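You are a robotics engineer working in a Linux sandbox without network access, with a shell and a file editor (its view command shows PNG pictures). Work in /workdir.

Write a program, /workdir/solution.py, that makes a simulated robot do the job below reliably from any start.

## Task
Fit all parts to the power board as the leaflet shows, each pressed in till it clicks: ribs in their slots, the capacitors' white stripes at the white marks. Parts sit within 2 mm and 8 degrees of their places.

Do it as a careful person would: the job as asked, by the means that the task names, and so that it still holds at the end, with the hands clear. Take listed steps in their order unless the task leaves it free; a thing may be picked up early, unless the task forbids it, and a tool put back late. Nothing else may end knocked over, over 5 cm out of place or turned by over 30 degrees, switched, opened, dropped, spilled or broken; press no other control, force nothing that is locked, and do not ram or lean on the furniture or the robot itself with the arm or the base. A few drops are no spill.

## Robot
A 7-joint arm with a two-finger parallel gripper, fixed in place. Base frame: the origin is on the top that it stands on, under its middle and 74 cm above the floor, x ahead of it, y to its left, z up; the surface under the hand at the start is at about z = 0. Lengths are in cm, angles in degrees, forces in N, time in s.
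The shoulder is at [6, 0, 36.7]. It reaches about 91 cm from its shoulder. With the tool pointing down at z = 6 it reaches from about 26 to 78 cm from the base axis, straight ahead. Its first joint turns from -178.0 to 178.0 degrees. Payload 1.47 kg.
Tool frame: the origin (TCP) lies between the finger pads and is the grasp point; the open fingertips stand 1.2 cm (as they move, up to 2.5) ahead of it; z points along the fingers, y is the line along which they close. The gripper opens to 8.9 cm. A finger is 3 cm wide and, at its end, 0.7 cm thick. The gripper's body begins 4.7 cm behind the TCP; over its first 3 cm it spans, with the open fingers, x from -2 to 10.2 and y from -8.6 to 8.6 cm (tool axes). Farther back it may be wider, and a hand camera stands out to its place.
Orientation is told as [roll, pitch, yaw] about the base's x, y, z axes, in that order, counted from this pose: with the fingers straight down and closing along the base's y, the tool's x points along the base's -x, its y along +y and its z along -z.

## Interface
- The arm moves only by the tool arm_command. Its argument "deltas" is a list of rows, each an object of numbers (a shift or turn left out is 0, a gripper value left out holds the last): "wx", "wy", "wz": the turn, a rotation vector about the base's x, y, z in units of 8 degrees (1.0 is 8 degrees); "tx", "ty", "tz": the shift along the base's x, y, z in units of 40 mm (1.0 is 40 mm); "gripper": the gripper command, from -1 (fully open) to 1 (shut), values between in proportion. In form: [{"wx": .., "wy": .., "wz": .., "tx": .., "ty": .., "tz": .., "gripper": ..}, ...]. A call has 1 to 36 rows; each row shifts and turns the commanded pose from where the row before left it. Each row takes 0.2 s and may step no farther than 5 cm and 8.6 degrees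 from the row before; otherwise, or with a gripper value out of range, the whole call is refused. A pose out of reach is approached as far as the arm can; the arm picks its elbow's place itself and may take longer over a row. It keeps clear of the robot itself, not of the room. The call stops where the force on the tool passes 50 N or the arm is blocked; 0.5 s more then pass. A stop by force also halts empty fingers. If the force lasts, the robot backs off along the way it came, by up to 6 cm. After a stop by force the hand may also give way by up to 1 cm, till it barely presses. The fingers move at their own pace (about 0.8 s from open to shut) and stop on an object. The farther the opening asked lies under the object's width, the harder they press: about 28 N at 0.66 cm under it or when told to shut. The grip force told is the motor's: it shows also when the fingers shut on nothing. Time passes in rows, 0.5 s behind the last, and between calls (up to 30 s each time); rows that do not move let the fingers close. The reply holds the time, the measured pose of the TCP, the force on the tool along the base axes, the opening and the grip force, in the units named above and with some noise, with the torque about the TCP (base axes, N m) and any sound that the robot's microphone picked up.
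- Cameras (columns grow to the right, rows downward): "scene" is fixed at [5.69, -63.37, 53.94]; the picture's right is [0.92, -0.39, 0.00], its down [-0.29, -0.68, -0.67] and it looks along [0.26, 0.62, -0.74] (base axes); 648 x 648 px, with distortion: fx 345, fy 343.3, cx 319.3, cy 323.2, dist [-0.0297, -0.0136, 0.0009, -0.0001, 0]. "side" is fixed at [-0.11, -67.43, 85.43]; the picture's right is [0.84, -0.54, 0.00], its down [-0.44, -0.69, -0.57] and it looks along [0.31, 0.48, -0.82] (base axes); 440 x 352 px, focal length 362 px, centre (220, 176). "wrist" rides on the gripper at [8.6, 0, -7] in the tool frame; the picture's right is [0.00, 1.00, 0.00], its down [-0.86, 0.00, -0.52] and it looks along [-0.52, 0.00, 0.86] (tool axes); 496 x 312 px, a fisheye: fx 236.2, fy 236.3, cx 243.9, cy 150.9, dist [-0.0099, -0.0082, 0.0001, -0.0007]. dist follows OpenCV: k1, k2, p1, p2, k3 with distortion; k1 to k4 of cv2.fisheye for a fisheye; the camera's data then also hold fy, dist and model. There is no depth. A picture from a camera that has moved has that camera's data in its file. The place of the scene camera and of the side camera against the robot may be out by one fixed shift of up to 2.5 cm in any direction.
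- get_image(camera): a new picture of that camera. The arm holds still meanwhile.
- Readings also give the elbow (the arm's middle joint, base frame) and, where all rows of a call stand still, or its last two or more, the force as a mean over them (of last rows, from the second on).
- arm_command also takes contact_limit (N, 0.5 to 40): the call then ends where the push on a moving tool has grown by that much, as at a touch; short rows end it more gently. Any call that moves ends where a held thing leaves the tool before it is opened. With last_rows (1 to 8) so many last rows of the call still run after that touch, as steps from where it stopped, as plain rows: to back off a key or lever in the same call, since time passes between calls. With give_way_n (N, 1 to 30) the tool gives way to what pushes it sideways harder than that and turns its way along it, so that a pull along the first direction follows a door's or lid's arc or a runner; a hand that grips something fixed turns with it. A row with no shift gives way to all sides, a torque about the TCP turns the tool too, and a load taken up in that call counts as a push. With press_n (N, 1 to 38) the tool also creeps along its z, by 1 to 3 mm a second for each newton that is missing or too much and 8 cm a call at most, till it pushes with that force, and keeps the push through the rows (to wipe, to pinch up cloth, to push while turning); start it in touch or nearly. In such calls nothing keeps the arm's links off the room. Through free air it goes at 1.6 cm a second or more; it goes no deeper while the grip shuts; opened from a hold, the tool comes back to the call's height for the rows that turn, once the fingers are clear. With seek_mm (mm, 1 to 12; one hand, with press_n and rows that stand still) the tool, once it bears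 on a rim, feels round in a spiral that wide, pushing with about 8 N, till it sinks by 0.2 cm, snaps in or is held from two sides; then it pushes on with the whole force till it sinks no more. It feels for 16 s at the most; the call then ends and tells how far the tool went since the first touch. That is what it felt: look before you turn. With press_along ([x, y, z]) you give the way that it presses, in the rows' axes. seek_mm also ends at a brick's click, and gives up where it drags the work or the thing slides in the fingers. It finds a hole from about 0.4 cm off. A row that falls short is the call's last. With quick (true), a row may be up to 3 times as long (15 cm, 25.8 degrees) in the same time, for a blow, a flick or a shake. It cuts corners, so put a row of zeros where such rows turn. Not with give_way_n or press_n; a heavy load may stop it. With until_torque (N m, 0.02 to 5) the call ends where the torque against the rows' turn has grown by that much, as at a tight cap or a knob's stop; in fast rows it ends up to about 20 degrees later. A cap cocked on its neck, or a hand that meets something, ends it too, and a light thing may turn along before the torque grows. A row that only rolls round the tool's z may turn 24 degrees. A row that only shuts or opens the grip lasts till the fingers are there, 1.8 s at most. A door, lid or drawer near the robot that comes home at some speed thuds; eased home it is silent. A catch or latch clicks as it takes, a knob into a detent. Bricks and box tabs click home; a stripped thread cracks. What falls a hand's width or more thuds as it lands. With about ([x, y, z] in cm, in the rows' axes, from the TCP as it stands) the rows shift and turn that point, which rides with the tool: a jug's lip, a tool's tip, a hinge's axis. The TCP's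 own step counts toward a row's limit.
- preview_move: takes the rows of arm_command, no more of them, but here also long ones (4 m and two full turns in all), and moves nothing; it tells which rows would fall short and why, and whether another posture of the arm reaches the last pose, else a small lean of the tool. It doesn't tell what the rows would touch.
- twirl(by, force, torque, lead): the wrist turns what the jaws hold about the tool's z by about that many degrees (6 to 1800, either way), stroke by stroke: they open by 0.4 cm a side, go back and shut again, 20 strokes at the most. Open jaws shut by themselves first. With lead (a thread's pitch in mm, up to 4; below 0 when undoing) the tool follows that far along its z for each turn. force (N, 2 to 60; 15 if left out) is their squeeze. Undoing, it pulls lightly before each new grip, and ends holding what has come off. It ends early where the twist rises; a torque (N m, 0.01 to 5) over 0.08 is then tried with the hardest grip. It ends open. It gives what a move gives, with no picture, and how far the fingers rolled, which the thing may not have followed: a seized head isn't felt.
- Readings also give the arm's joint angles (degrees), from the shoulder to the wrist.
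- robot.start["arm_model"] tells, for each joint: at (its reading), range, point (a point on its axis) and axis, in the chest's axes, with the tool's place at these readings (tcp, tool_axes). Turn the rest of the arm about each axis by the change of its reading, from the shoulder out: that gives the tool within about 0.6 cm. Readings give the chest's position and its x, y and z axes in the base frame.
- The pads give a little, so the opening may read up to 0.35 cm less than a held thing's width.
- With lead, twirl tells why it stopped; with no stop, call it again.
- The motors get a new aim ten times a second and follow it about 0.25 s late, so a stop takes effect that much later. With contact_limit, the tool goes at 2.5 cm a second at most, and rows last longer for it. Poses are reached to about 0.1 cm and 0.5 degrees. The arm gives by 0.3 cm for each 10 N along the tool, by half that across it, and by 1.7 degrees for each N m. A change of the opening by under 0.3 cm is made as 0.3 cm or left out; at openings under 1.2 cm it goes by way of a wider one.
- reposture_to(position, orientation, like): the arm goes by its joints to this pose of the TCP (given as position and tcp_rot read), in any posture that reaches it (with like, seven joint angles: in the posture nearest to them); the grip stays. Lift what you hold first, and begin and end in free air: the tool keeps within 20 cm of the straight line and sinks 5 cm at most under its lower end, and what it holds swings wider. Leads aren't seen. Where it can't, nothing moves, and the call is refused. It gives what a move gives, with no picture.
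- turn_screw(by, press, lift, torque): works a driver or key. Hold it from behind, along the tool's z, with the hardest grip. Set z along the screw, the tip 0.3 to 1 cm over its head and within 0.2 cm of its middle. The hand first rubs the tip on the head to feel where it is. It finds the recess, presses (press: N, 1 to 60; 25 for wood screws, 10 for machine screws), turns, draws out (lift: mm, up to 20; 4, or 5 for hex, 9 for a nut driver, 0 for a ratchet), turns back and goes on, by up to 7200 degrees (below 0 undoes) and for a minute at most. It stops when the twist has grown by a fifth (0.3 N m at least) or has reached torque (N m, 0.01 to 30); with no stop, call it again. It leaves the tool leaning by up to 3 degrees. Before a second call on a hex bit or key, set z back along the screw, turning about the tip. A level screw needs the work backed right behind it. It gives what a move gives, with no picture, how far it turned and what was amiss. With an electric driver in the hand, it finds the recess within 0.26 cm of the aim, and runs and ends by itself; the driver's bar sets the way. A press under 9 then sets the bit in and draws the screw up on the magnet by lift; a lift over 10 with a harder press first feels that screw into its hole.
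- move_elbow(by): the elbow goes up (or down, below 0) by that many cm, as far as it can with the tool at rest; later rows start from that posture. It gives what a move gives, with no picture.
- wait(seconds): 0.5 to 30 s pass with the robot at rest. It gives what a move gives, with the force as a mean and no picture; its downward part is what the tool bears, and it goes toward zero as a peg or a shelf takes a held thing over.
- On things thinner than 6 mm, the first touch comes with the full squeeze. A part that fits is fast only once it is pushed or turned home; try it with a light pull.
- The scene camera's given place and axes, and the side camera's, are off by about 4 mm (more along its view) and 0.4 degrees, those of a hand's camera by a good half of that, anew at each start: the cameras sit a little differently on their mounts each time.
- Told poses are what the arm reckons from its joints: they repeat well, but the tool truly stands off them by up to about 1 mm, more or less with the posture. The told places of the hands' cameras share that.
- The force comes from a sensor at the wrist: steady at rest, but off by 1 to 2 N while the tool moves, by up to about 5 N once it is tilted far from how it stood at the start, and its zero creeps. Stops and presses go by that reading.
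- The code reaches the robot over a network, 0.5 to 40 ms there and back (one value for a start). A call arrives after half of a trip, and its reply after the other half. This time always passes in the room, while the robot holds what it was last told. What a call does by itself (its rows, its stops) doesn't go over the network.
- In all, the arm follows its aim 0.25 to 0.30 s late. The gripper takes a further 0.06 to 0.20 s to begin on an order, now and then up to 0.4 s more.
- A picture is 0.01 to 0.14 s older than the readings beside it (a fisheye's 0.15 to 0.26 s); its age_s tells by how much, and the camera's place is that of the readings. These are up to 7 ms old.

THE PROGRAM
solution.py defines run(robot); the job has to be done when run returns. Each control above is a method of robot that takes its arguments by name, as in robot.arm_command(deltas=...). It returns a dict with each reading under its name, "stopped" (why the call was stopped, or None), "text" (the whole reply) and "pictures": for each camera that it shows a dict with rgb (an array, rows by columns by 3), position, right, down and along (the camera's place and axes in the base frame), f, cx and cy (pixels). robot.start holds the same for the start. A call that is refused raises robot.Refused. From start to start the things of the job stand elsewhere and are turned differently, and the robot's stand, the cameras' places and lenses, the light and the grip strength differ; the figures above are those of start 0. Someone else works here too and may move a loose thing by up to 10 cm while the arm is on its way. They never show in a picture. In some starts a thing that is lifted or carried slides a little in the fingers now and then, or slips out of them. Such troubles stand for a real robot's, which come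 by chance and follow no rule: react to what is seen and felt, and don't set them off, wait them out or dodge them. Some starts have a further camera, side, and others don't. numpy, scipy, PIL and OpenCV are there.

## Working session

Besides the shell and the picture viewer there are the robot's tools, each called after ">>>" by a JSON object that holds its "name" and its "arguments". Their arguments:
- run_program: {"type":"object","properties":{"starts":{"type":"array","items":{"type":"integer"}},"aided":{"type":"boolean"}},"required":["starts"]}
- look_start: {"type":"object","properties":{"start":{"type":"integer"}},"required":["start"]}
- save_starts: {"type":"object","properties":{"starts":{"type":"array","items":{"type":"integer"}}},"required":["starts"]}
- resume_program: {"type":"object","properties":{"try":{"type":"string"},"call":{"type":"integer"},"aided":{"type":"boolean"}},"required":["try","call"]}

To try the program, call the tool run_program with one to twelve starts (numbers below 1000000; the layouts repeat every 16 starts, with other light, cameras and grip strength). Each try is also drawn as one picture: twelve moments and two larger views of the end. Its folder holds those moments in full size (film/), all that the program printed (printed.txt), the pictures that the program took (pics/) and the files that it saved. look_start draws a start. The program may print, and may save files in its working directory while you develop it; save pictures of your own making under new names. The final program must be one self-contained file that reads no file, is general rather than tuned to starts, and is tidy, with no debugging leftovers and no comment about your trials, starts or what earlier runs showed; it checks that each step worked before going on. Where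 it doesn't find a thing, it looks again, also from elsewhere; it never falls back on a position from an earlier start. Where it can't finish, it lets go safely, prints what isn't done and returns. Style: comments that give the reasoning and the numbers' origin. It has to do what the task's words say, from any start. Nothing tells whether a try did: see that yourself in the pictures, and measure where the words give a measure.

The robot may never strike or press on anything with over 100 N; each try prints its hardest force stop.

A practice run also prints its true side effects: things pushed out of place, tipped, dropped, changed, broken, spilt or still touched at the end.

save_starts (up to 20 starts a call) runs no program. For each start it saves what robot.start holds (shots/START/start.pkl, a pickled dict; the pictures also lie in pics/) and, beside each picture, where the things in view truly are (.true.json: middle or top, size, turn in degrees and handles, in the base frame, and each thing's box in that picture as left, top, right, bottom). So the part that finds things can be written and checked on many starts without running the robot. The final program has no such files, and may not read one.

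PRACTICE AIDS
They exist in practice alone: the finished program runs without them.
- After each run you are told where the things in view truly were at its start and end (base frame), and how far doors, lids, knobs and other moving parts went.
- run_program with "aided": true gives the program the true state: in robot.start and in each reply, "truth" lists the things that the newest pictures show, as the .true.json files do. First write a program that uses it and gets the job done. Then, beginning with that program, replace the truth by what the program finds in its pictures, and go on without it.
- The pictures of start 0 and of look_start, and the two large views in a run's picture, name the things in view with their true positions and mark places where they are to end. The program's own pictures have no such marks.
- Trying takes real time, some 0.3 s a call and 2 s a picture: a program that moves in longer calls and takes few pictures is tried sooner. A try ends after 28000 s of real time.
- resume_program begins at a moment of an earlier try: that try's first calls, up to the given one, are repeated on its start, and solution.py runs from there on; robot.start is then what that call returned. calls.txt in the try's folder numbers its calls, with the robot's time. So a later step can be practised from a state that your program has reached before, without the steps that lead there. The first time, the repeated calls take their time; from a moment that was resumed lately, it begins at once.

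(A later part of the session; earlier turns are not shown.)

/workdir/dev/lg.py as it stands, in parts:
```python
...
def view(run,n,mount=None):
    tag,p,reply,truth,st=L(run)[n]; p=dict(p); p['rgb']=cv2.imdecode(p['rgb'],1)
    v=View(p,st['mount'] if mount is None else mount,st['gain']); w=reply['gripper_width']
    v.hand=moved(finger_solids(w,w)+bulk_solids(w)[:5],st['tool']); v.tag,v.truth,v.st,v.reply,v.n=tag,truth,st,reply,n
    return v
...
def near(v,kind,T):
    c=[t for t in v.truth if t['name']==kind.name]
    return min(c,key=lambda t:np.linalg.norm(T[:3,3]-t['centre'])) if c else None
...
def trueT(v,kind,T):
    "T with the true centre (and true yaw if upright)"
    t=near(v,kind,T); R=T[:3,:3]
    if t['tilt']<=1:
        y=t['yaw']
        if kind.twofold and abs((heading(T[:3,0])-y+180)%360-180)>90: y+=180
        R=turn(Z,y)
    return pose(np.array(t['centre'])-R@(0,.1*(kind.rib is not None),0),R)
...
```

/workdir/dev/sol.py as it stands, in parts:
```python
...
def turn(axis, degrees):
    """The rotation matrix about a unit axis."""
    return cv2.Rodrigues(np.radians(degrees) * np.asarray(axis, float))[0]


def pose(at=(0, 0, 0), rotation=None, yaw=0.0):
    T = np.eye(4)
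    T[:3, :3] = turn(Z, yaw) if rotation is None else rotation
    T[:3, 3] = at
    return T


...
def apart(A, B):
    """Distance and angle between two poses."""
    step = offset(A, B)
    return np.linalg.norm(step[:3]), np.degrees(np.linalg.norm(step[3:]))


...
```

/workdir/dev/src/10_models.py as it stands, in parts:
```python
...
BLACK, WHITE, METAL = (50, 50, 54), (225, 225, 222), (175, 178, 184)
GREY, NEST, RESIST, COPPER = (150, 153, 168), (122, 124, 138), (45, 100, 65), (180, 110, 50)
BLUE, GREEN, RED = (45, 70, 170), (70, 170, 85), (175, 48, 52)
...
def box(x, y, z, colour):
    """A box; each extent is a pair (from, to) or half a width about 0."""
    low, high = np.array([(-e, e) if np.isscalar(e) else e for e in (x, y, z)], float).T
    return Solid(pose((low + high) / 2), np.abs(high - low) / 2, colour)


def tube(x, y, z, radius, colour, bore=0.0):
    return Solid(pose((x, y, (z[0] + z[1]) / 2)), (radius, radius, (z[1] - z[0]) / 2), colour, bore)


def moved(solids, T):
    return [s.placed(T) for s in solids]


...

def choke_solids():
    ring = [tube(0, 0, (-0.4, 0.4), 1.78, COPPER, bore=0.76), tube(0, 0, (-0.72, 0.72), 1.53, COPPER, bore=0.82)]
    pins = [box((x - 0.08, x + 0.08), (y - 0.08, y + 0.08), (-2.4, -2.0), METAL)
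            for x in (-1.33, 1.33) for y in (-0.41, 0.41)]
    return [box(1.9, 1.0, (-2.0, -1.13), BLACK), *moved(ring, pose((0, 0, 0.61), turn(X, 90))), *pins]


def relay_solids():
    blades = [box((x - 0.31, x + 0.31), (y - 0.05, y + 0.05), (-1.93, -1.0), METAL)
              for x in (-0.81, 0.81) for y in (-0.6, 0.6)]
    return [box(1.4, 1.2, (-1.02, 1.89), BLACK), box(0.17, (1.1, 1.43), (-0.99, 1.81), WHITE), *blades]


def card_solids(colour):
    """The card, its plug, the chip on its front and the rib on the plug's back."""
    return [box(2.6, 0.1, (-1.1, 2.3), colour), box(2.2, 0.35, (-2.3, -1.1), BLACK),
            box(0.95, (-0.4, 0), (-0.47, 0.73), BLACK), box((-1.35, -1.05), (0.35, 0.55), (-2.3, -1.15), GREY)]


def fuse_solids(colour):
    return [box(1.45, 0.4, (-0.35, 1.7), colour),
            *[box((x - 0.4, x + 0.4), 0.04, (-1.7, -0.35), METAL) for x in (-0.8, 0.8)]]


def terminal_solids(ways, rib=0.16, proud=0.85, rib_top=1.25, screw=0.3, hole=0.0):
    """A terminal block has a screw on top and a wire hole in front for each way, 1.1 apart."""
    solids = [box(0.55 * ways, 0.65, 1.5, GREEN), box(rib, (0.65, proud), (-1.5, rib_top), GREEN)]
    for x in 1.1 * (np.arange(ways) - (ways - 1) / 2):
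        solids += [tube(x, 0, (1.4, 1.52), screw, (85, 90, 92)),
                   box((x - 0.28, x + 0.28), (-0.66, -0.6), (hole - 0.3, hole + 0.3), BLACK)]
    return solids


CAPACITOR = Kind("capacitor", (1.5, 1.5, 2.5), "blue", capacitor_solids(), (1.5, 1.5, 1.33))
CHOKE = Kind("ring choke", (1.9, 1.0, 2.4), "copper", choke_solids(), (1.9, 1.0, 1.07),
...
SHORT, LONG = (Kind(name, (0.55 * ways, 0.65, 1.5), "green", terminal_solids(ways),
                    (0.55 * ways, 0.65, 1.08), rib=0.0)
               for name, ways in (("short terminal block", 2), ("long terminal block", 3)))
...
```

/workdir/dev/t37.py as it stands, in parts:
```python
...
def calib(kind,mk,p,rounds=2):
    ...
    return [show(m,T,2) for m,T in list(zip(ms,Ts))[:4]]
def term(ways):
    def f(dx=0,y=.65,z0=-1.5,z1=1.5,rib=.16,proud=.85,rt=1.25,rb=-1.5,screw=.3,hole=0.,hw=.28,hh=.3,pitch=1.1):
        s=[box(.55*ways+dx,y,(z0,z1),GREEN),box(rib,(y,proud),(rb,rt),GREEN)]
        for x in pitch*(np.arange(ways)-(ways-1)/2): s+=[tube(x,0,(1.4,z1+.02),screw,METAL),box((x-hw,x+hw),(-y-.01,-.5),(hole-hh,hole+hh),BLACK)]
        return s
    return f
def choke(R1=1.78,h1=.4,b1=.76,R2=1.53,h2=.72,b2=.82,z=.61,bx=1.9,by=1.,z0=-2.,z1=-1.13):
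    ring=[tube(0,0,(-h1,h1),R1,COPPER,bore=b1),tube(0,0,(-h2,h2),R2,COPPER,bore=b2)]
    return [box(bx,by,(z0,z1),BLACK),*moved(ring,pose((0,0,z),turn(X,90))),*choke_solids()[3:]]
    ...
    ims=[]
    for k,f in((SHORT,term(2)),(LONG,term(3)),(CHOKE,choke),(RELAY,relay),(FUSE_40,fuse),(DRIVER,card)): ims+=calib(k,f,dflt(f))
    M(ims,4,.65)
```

View /workdir/v/m.png

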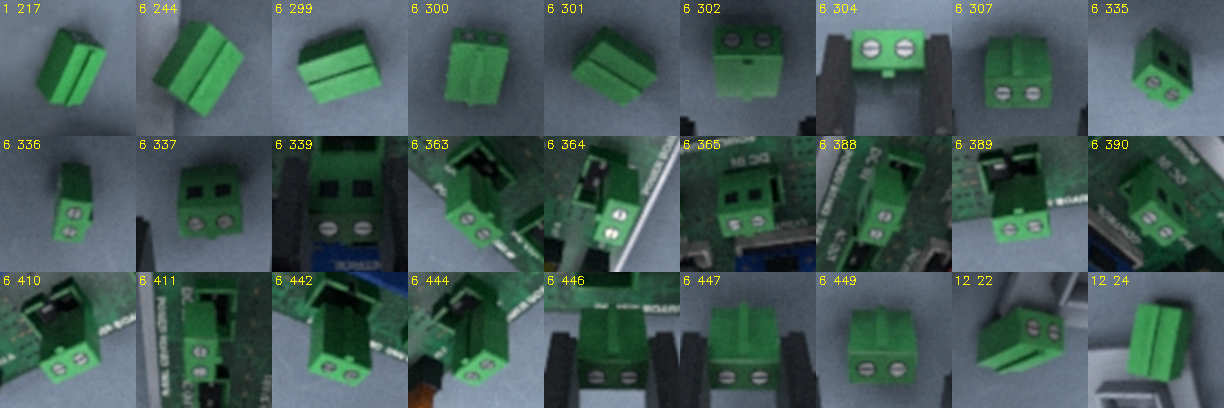

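```bash
cd /workdir/dev; python3 - <<'EOF'
s=open('t37.py').read()
a=s.index('def term(ways)'); b=s.index('def choke(')
s=s[:a]+'''def term(ways):
    def f(dx=0.12,y=.62,z0=-1.47,z1=1.49,rib=.16,proud=.86,rt=1.3,rb=-1.4,screw=.26,ring=.34,hole=0.3,hw=.27,hh=.3,pitch=1.):
        s=[box(.5*ways+dx,y,(z0,z1),GREEN),box(rib,(y,proud),(rb,rt),GREEN)]
        for x in pitch*(np.arange(ways)-(ways-1)/2): s+=[tube(x,0,(1.4,z1+.03),screw,METAL),tube(x,0,(1.4,z1+.01),ring,BLACK),box((x-hw,x+hw),(-y-.01,-.5),(hole-hh,hole+hh),BLACK)]
        return s
    return f
'''+s[b:]
s=s.replace("((SHORT,term(2)),(LONG,term(3)),","((SHORT,term(2)),").replace("M(ims,4,.65)","M(ims[:4]+ims[4::2],4,.6)")
open('t37.py','w').write(s)
EOF
time python3 t37.py
```

```text
short terminal block 30 depth 0.28 +- 0.31 share 0.23
short terminal block 30 depth 0.27 +- 0.29 share 0.23
0.0495 {'dx': 0.13, 'y': 0.609, 'z0': -1.432, 'z1': 1.488, 'rib': 0.171, 'proud': 0.856, 'rt': 1.333, 'rb': -1.373, 'screw': 0.279, 'ring': 0.323, 'hole': 0.431, 'hw': 0.143, 'hh': 0.195, 'pitch': 0.988} last step 0.013
short terminal block 30 depth 0.24 +- 0.29 share 0.23
ring choke 30 depth 0.25 +- 0.31 share 0.33
ring choke 30 depth 0.05 +- 0.33 share 0.31
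0.0874 {'R1': 1.686, 'h1': 0.421, 'b1': 0.861, 'R2': 1.613, 'h2': 0.681, 'b2': 0.791, 'z': 0.585, 'bx': 1.864, 'by': 0.99, 'z0': -1.964, 'z1': -1.105} last step 0.013
ring choke 30 depth -0.03 +- 0.29 share 0.31
relay 30 depth 0.13 +- 0.23 share 0.29
relay 30 depth 0.02 +- 0.22 share 0.28
0.0897 {'x': 1.391, 'y': 1.186, 'z0': -0.984, 'z1': 1.844, 'rw': 0.184, 'rp': 1.425, 'r0': -0.963, 'r1': 1.791} last step 0.005
relay 30 depth -0.00 +- 0.20 share 0.28
orange fuse 30 depth 0.11 +- 0.27 share 0.36
orange fuse 30 depth 0.07 +- 0.25 share 0.36
0.0847 {'x': 1.439, 'y': 0.396, 'z0': -0.041, 'z1': 1.689} last step 0.054
orange fuse 30 depth 0.06 +- 0.24 share 0.36
driver card 30 depth 0.16 +- 0.62 share 0.29
driver card 30 depth 0.03 +- 0.56 share 0.30
0.0539 {'x': 2.545, 'y': 0.104, 'z1': 2.299, 'px': 2.214, 'py': 0.361, 'pz': -1.046} last step 0.002
driver card 30 depth -0.04 +- 0.57 share 0.30
real	1m23.177s
user	1m23.595s
sys	0m0.700s
```

View /workdir/v/m.png

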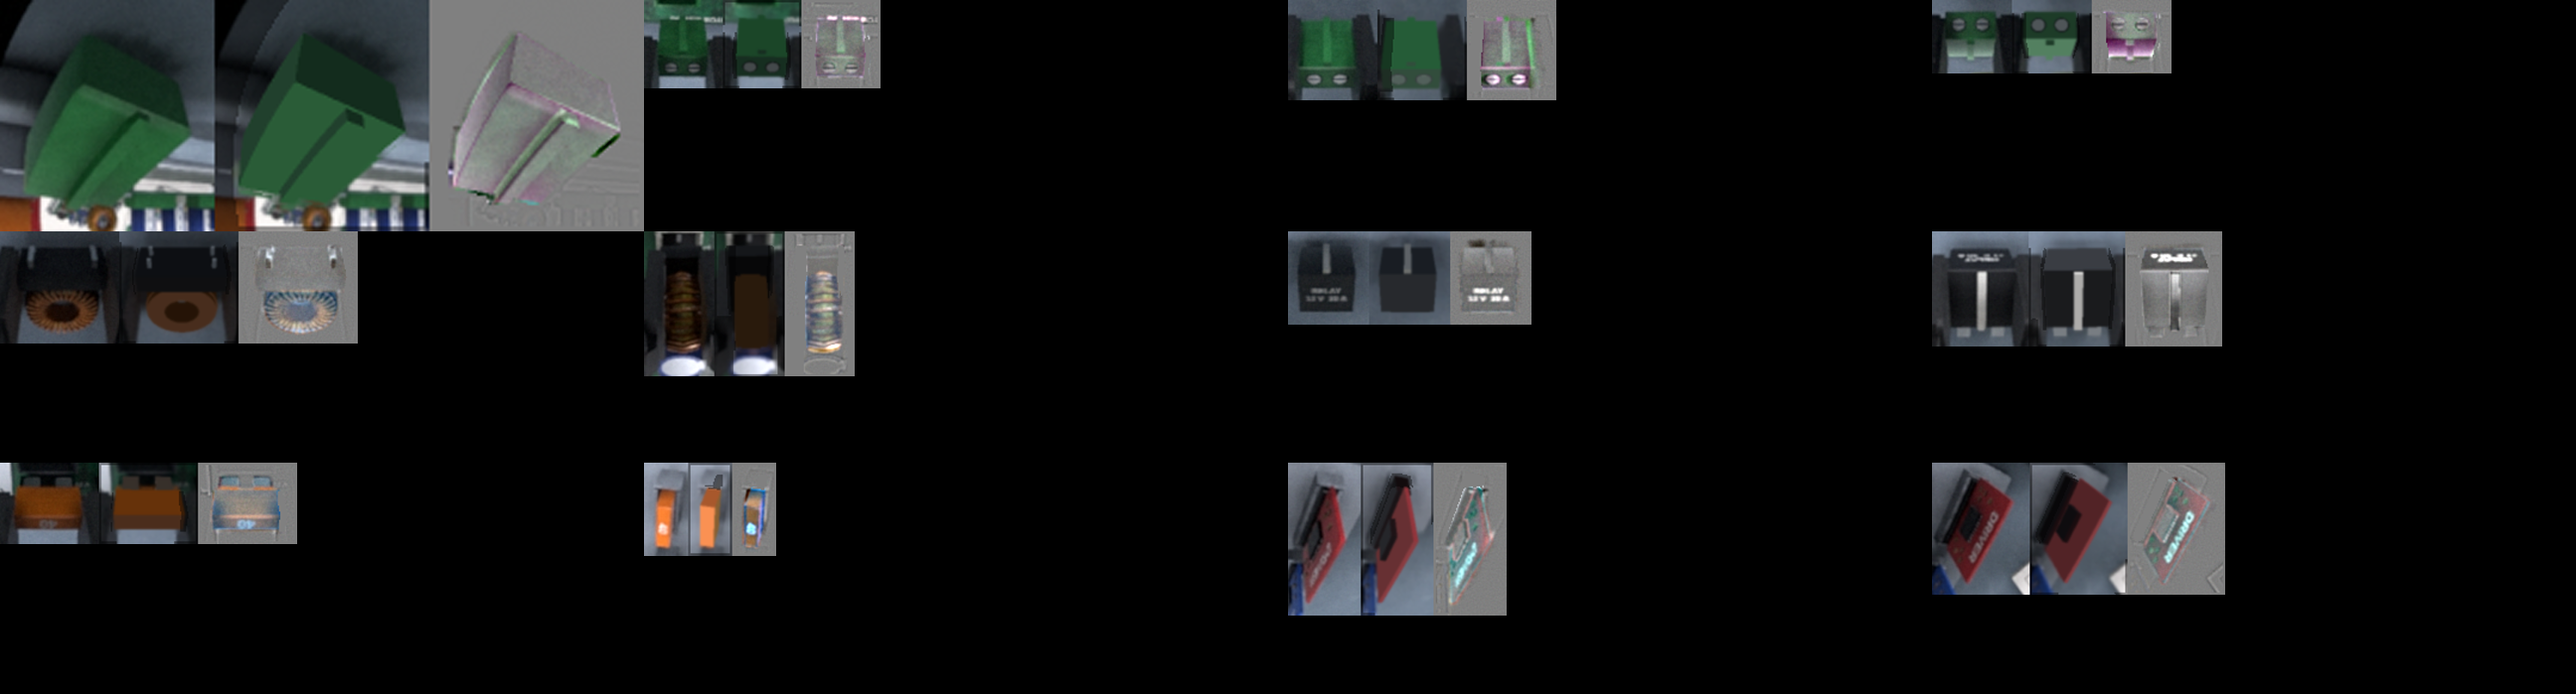

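```bash
cd /workdir/dev; cat > t39.py <<'EOF'
from t37 import *
import t37
def kn(kind):
    C=[]
    for n in(335,337,339,365,390):
        v=view('013_start6',n,L('013_start6')[20][4]['mount']); t=near(v,SHORT,pose((40,-25,2)))
        if t['tilt']<=2: t['tilt']=0; T=trueT(v,SHORT,pose(t['centre'])); C.append((v,[],T))
    return C
t37.known=kn
f=term(2); calib(SHORT,lambda hole=.3,hw=.27,hh=.3:f(hole=hole,hw=hw,hh=hh),dict(hole=.3,hw=.27,hh=.3))
EOF
python3 t39.py; python3 - <<'EOF'
s=open('src/10_models.py').read()
a=s.index('def choke_solids'); b=s.index('CAPACITOR = Kind')
s=s[:a]+'''def choke_solids():
    ring = [tube(0, 0, (-0.42, 0.42), 1.72, COPPER, bore=0.84), tube(0, 0, (-0.7, 0.7), 1.6, COPPER, bore=0.8)]
    pins = [box((x - 0.08, x + 0.08), (y - 0.08, y + 0.08), (-2.4, -1.97), METAL)
            for x in (-1.33, 1.33) for y in (-0.41, 0.41)]
    return [box(1.88, 1.0, (-1.97, -1.11), BLACK), *moved(ring, pose((0, 0, 0.6), turn(X, 90))), *pins]


def relay_solids():
    blades = [box((x - 0.31, x + 0.31), (y - 0.05, y + 0.05), (-1.9, -0.98), METAL)
              for x in (-0.81, 0.81) for y in (-0.6, 0.6)]
    return [box(1.39, 1.19, (-0.98, 1.86), BLACK), box(0.18, (1.1, 1.42), (-0.96, 1.79), WHITE), *blades]


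def card_solids(colour):
    """The card, its plug, the chip on its front and the rib on the plug's back."""
    return [box(2.57, 0.1, (-1.07, 2.3), colour), box(2.2, 0.35, (-2.3, -1.07), BLACK),
            box(0.95, (-0.4, 0), (-0.47, 0.73), BLACK), box((-1.35, -1.05), (0.35, 0.55), (-2.3, -1.15), GREY)]


def fuse_solids(colour):
    return [box(1.44, 0.4, (-0.05, 1.7), colour),
            *[box((x - 0.4, x + 0.4), 0.04, (-1.7, -0.05), METAL) for x in (-0.8, 0.8)]]


def terminal_solids(ways):
    """A terminal block has a sunk screw on top and a wire hole in front for each way, 1 apart."""
    solids = [box(0.5 * ways + 0.11, 0.62, 1.48, GREEN), box(0.17, (0.62, 0.85), (-1.42, 1.32), GREEN)]
    for x in np.arange(ways) - (ways - 1) / 2:
        solids += [tube(x, 0, (1.4, 1.51), 0.27, METAL), tube(x, 0, (1.4, 1.49), 0.33, BLACK),
                   box((x - 0.27, x + 0.27), (-0.63, -0.5), (0.05, 0.7), BLACK)]
    return solids


'''+s[b:]
open('src/10_models.py','w').write(s)
EOF
```

```text
short terminal block 5 depth -0.03 +- 0.27 share 0.27
short terminal block 5 depth -0.15 +- 0.26 share 0.25
0.0709 {'hole': 0.459, 'hw': 0.292, 'hh': 0.382} last step 0.002
short terminal block 5 depth -0.16 +- 0.27 share 0.25
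```

```bash
cd /workdir; wc -l dev/src/*.py; ls dev | head -100
```

```text
    84 dev/src/00_head.py
   218 dev/src/10_models.py
   321 dev/src/20_vision.py
   323 dev/src/30_arm.py
    91 dev/src/35_eye.py
   141 dev/src/40_find.py
   151 dev/src/45_parts.py
   224 dev/src/50_bench.py
   179 dev/src/55_plan.py
   169 dev/src/60_hand.py
    79 dev/src/70_job.py
  1980 total
a.txt
b.txt
ba.py
boards.pkl
build.py
ed.py
fake.py
fix9.pkl
geo.py
he15.npy
lg.py
mont.py
rec_010_start12.pkl
rec_012_start1.pkl
rec_012_start6.pkl
rec_012_start9.pkl
sock.pkl
sol.py
src
src_bak4
src_bak5
st_010_start12.pkl
st_012_start1.pkl
st_012_start6.pkl
st_012_start9.pkl
t1.py
t10.py
t11.py
t12.py
t13.py
t14.py
t15.py
t16.py
t17.py
t18.py
t19.py
t2.py
t20.py
t21.py
t22.py
t23.py
t24.py
t25.py
t26.py
t27.py
t3.py
t30.py
t31.py
t32.py
t33.py
t34.py
t35.py
t36.py
t37.py
t38.py
t39.py
t4.py
t5.py
t6.py
t7.py
t8.py
t9.py
t_util.py
truth.pkl
x1.py
x2.py
x3.py
x4.py
xh.py
xlib.py
xlog.py
```

```bash
cd /workdir/dev; cat src/00_head.py src/10_models.py
```

```text
"""Fit the fifteen parts to the power board, in the leaflet's order.

Everything is found by laying solid models over the hand camera's pictures. A part that
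lies on its side is taken with a leaning hand, stood up, and taken anew from above; then
it is set into its socket by sight and touch and pressed till it clicks.
Lengths are in cm, angles in degrees, forces in N. A pose is a 4 x 4 matrix.
"""
import functools
import itertools

import cv2
import numpy as np
from scipy import ndimage
from scipy.spatial.transform import Rotation

X, Y, Z = np.eye(3)
DOWN = np.diag([-1.0, 1.0, -1.0])       # the tool's axes at roll = pitch = yaw = 0


class Trouble(Exception):
    """A step didn't work out; the caller looks again and tries another way."""


# ---------------------------------------------------------------------------- poses

def turn(axis, degrees):
    """The rotation matrix about a unit axis."""
    return cv2.Rodrigues(np.radians(degrees) * np.asarray(axis, float))[0]


def pose(at=(0, 0, 0), rotation=None, yaw=0.0):
    T = np.eye(4)
    T[:3, :3] = turn(Z, yaw) if rotation is None else rotation
    T[:3, 3] = at
    return T


def inverse(T):
    return pose(-T[:3, :3].T @ T[:3, 3], T[:3, :3].T)


def carry(T, points):
    return np.asarray(points, float) @ T[:3, :3].T + T[:3, 3]


def shifted(T, by):
    return pose(T[:3, 3] + by, T[:3, :3])


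def nudged(T, step):
    """T shifted by step[:3] and turned about its own origin by step[3:] (radians)."""
    return pose(T[:3, 3] + step[:3], cv2.Rodrigues(np.asarray(step[3:], float))[0] @ T[:3, :3])


def offset(A, B):
    """The step that nudges B to A."""
    return np.r_[A[:3, 3] - B[:3, 3], Rotation.from_matrix(A[:3, :3] @ B[:3, :3].T).as_rotvec()]


def apart(A, B):
    """Distance and angle between two poses."""
    step = offset(A, B)
    return np.linalg.norm(step[:3]), np.degrees(np.linalg.norm(step[3:]))


def unit(v):
    return v / np.maximum(np.linalg.norm(v, axis=-1, keepdims=True), 1e-9)


def heading(v):
    return np.degrees(np.arctan2(v[1], v[0]))


def lean(v):
    """The angle between a unit vector and the vertical."""
    return np.degrees(np.arccos(np.clip(v[..., 2], -1, 1)))


def levelled(T):
    return pose(T[:3, 3] * [1, 1, 0], yaw=heading(T[:3, 0]))


CORNERS = np.array(list(itertools.product((-1.0, 1.0), repeat=3)))
QUARTER_TURNS = np.round(Rotation.create_group("O").as_matrix())    # the 24 of a cube


# --------------------------------------------------------------------------- models
# The sizes were measured in close pictures of the things. Colours are as the camera
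# shows them on a face turned to the light, in a picture where the table reads TABLE.

TABLE = np.array([120.0, 134.0, 152.0])
BLACK, WHITE, METAL = (50, 50, 54), (225, 225, 222), (175, 178, 184)
GREY, NEST, RESIST, COPPER = (150, 153, 168), (122, 124, 138), (45, 100, 65), (180, 110, 50)
BLUE, GREEN, RED = (45, 70, 170), (70, 170, 85), (175, 48, 52)
ORANGE, YELLOW = (225, 115, 42), (215, 190, 45)


class Solid:
    """A box or, with a bore, a tube round its own z (a cylinder if the bore is 0)."""

    def __init__(self, T, half, colour, bore=None):
        self.T, self.half, self.colour, self.bore = T, np.array(half, float), colour, bore
        self.turned = not np.allclose(T[:3, :3], np.eye(3))

    def placed(self, T):
        return Solid(T @ self.T, self.half, self.colour, self.bore)

    def hit(self, origin, rays):
        """For rays (3 x ...) from an origin: how far each goes, and which face it meets."""
        o = [origin[k] - self.T[k, 3] for k in range(3)]
        if self.turned:
            R = self.T[:3, :3].astype(np.float32)
            o = [sum(R[j, k] * o[j] for j in range(3)) for k in range(3)]
            rays = np.tensordot(R.T, rays, 1)
        o = [np.float32(v) for v in o]
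        half = self.half.astype(np.float32)
        near, far = [], []
        for k in (range(3) if self.bore is None else (2,)):
            per = 1 / (rays[k] + np.float32(1e-12))
            mid, span = -o[k] * per, half[k] * np.abs(per)
            near.append(mid - span)
            far.append(mid + span)
        if self.bore is None:
            t = np.maximum(np.maximum(near[0], near[1]), near[2])
            met = t < np.minimum(np.minimum(far[0], far[1]), far[2])
            face = np.where(t == near[2], 2, t == near[1])
        else:
            flat = rays[0] ** 2 + rays[1] ** 2 + np.float32(1e-12)
            mid = -(o[0] * rays[0] + o[1] * rays[1]) / flat
            miss = (o[0] * rays[1] - o[1] * rays[0]) ** 2 / flat     # squared, from the axis
            if np.all(flat < 1e-9):
                mid, miss = near[0], o[0] ** 2 + o[1] ** 2
            outer = np.sqrt(np.maximum(half[0] ** 2 - miss, 0) / flat)
            inner = np.sqrt(np.maximum(np.float32(self.bore) ** 2 - miss, 0) / flat)
            t = np.maximum(near[0], mid - outer)
            in_bore = np.abs(t - mid) < inner
            face = np.where(in_bore, 1, 2 * (t == near[0]))
            t = np.where(in_bore, mid + inner, t)
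            met = t < np.minimum(far[0], mid + outer)
        return np.where(met & (t > 0), t, np.float32(np.inf)), face


def box(x, y, z, colour):
    """A box; each extent is a pair (from, to) or half a width about 0."""
    low, high = np.array([(-e, e) if np.isscalar(e) else e for e in (x, y, z)], float).T
    return Solid(pose((low + high) / 2), np.abs(high - low) / 2, colour)


def tube(x, y, z, radius, colour, bore=0.0):
    return Solid(pose((x, y, (z[0] + z[1]) / 2)), (radius, radius, (z[1] - z[0]) / 2), colour, bore)


def moved(solids, T):
    return [s.placed(T) for s in solids]


class Model:
    """Solids, with a number and a colour for each one's three faces."""

    def __init__(self, solids):
        self.solids = solids
        self.corners = np.array([carry(s.T, CORNERS * s.half) for s in solids])
        self.faces = np.arange(3 * len(solids)).reshape(-1, 3)
        self.colours = np.repeat([s.colour for s in solids], 3, axis=0).astype(np.float32)


BANDS = 4       # a lying capacitor's side has so many shades, from its flank to its crest


class Kind(Model):
    """A kind of part. Its origin is the middle of its body, z is up and a rib is at +y.

    half: half its size. hue: the colour that gives it away. foot: half the size of what goes
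    into a socket, and how deep it goes. rib: the rib's x. twofold: it fits either way round.
    """

    def __init__(self, name, half, hue, solids, foot, rib=None, twofold=False):
        super().__init__(solids)
        self.name, self.half, self.hue = name, np.array(half, float), hue
        self.foot, self.depth, self.rib, self.twofold = foot[:2], foot[2], rib, twofold
        # On so small a thing, faces of one colour that look the same way are equally bright.
        sorts = [(solid.colour, solid.bore is None) for solid in solids]
        self.faces = self.faces[[sorts.index(sort) for sort in sorts]]
        self.colours = np.vstack([self.colours, [self.colours[0]] * BANDS])


def capacitor_solids():
    """The sleeve, the lid, the stripe with its tab over the rim and three dashes, and two pins."""
    return [tube(0, 0, (-2.1, 2.42), 1.46, BLUE), tube(0, 0, (-2.1, 2.49), 1.38, BLUE), tube(0, 0, (2.4, 2.5), 1.15, METAL),
            box(0.53, (-1.48, -1.3), (-1.95, 2.47), WHITE), box(0.47, (-1.45, -0.85), (2.4, 2.52), WHITE),
            *[box(0.08, (-1.49, -1.4), (z - 0.28, z + 0.28), BLACK) for z in (-0.95, 0.23, 1.41)],
            *[box(0.09, (y - 0.08, y + 0.08), (-2.5, -2.1), METAL) for y in (-0.5, 0.5)]]


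def choke_solids():
    ring = [tube(0, 0, (-0.42, 0.42), 1.72, COPPER, bore=0.84), tube(0, 0, (-0.7, 0.7), 1.6, COPPER, bore=0.8)]
    pins = [box((x - 0.08, x + 0.08), (y - 0.08, y + 0.08), (-2.4, -1.97), METAL)
            for x in (-1.33, 1.33) for y in (-0.41, 0.41)]
    return [box(1.88, 1.0, (-1.97, -1.11), BLACK), *moved(ring, pose((0, 0, 0.6), turn(X, 90))), *pins]


def relay_solids():
    blades = [box((x - 0.31, x + 0.31), (y - 0.05, y + 0.05), (-1.9, -0.98), METAL)
              for x in (-0.81, 0.81) for y in (-0.6, 0.6)]
    return [box(1.39, 1.19, (-0.98, 1.86), BLACK), box(0.18, (1.1, 1.42), (-0.96, 1.79), WHITE), *blades]


def card_solids(colour):
    """The card, its plug, the chip on its front and the rib on the plug's back."""
    return [box(2.57, 0.1, (-1.07, 2.3), colour), box(2.2, 0.35, (-2.3, -1.07), BLACK),
            box(0.95, (-0.4, 0), (-0.47, 0.73), BLACK), box((-1.35, -1.05), (0.35, 0.55), (-2.3, -1.15), GREY)]


def fuse_solids(colour):
    return [box(1.44, 0.4, (-0.05, 1.7), colour),
            *[box((x - 0.4, x + 0.4), 0.04, (-1.7, -0.05), METAL) for x in (-0.8, 0.8)]]


def terminal_solids(ways):
    """A terminal block has a sunk screw on top and a wire hole in front for each way, 1 apart."""
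    solids = [box(0.5 * ways + 0.11, 0.62, 1.48, GREEN), box(0.17, (0.62, 0.85), (-1.42, 1.32), GREEN)]
    for x in np.arange(ways) - (ways - 1) / 2:
        solids += [tube(x, 0, (1.4, 1.51), 0.27, METAL), tube(x, 0, (1.4, 1.49), 0.33, BLACK),
                   box((x - 0.27, x + 0.27), (-0.63, -0.5), (0.05, 0.7), BLACK)]
    return solids


CAPACITOR = Kind("capacitor", (1.5, 1.5, 2.5), "blue", capacitor_solids(), (1.5, 1.5, 1.33))
CHOKE = Kind("ring choke", (1.9, 1.0, 2.4), "copper", choke_solids(), (1.9, 1.0, 1.07),
             twofold=True)
RELAY = Kind("relay", (1.4, 1.2, 1.9), "black", relay_solids(), (1.4, 1.2, 1.65), rib=0.0)
CONTROL, DRIVER = (Kind(name, (2.6, 0.35, 2.3), hue, card_solids(colour), (2.2, 0.35, 0.9), rib=-1.2)
                   for name, hue, colour in (("control card", "blue", BLUE), ("driver card", "red", RED)))
FUSE_20, FUSE_40 = (Kind(name, (1.45, 0.4, 1.7), hue, fuse_solids(colour), (1.45, 0.4, 1.86), twofold=True)
                    for name, hue, colour in (("yellow fuse", "yellow", YELLOW), ("orange fuse", "copper", ORANGE)))
SHORT, LONG = (Kind(name, (0.55 * ways, 0.65, 1.5), "green", terminal_solids(ways),
                    (0.55 * ways, 0.65, 1.08), rib=0.0)
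               for name, ways in (("short terminal block", 2), ("long terminal block", 3)))
KINDS = (CAPACITOR, CHOKE, RELAY, CONTROL, DRIVER, FUSE_20, FUSE_40, SHORT, LONG)
HUES = sorted({kind.hue for kind in KINDS})


class Socket:
    """A socket of the board or a nest of a kitting block; floor is its pose in their frame.

    Its walls are 0.2 thick and leave 0.08 of play each side.
    """

    def __init__(self, kind, floor, colour, fitted=True):
        self.kind, self.floor = kind, floor
        self.seat = floor @ pose((0, 0, kind.half[2]))      # the pose of a part that is home
        (a, b), z = np.add(kind.foot, 0.08), (0, kind.depth)
        if kind is CAPACITOR:
            solids = [tube(0, 0, z, a + 0.27, colour, bore=a - 0.02)]
            hull, shade = tube(0, 0, z, a + 0.27, colour), tube(0, 0, (0, 0.02), a, colour)
            marks = [box(0.48, (-1.87, -1.61), (0, z[1] + 0.02), WHITE), box(0.5, (-2.46, -1.94), 0.01, WHITE)]
        else:
            backs = [a] if kind.rib is None else [(-a, kind.rib - 0.21), (kind.rib + 0.21, a)]
            solids = [box((s * a, s * (a + 0.2)), b + 0.2, z, colour) for s in (-1, 1)]
            solids += [box(a, (-b - 0.2, -b), z, colour)] + [box(x, (b, b + 0.2), z, colour) for x in backs]
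            hull, shade = box(a + 0.2, b + 0.2, z, colour), box(a, b, 0.02, colour)
            marks = [box(a, b, 0.02, BLACK)]
            marks += [box((x - 0.25, x + 0.25), 0.1, 0.05, METAL) for x in (-0.46 * a, 0.46 * a)]
        self.solids = moved(solids + (marks if fitted else [shade]), floor)
        self.hull = hull.placed(floor)


class Fixture(Model):
    """The board or a kitting block. Its origin is on the table, under its middle."""

    def __init__(self, name, frame, sockets):
        super().__init__(frame + [solid for socket in sockets for solid in socket.solids])
        self.name, self.frame, self.sockets = name, frame, sockets
        self.hull = frame + [socket.hull for socket in sockets]


def on_board(kind, x, y, colour):
    return Socket(kind, pose((x, y, 2.4)), colour)


def on_block(kind, x, y, yaw=0):
    return Socket(kind, pose((x, y, 0.9), yaw=yaw), NEST, fitted=False)


# The board as the leaflet draws it, capacitors at the back, its sockets in the leaflet's order.
BOARD = Fixture("board", [box(13.4, 8.1, (0, 0.6), METAL), box(12, 7.3, (2.2, 2.4), RESIST),
                          box((-12.95, -11.5), 8.1, (2.2, 2.64), METAL), box((11.5, 12.95), 8.1, (2.2, 2.64), METAL)],
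                [*[on_board(CAPACITOR, x, 4.8, BLACK) for x in (-9.2, -5.0, -0.8, 3.4)],
                 on_board(CHOKE, 8.6, 4.8, WHITE),
                 on_board(RELAY, -8.8, -0.2, BLACK), on_board(RELAY, -4.4, -0.2, BLACK),
                 on_board(CONTROL, 1.4, -0.2, WHITE), on_board(DRIVER, 8.0, -0.2, WHITE),
                 on_board(FUSE_20, -4.4, -3.2, BLACK), on_board(FUSE_40, -9.2, -3.2, BLACK),
                 on_board(FUSE_40, -9.2, -5.9, BLACK), on_board(FUSE_40, -4.4, -5.9, BLACK),
                 on_board(SHORT, 2.2, -4.4, GREEN), on_board(LONG, 8.0, -4.4, GREEN)])
PLATE = box(6.6, 9.2, (0, 0.9), GREY)
RING_BLOCK = Fixture("block with the ring nests", [PLATE],
                     [*[on_block(CAPACITOR, x, y) for x, y in ((-4.2, 6.2), (0, 6.2), (4.2, 6.2), (-4.2, 0))],
                      on_block(CHOKE, 2.15, 0), on_block(RELAY, -2.95, -5.95), on_block(RELAY, 2.95, -5.95, 90)])
CARD_BLOCK = Fixture("block with the cards", [PLATE],
                     [on_block(DRIVER, -3.2, 6.2), on_block(CONTROL, 3.2, 6.2), on_block(FUSE_20, 3.2, 1.9),
                      *[on_block(FUSE_40, x, y) for x, y in ((-3.2, 1.9), (-3.2, -2.2), (3.2, -2.2))],
                      on_block(LONG, -3.2, -6.4), on_block(SHORT, 3.2, -6.4)])
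```

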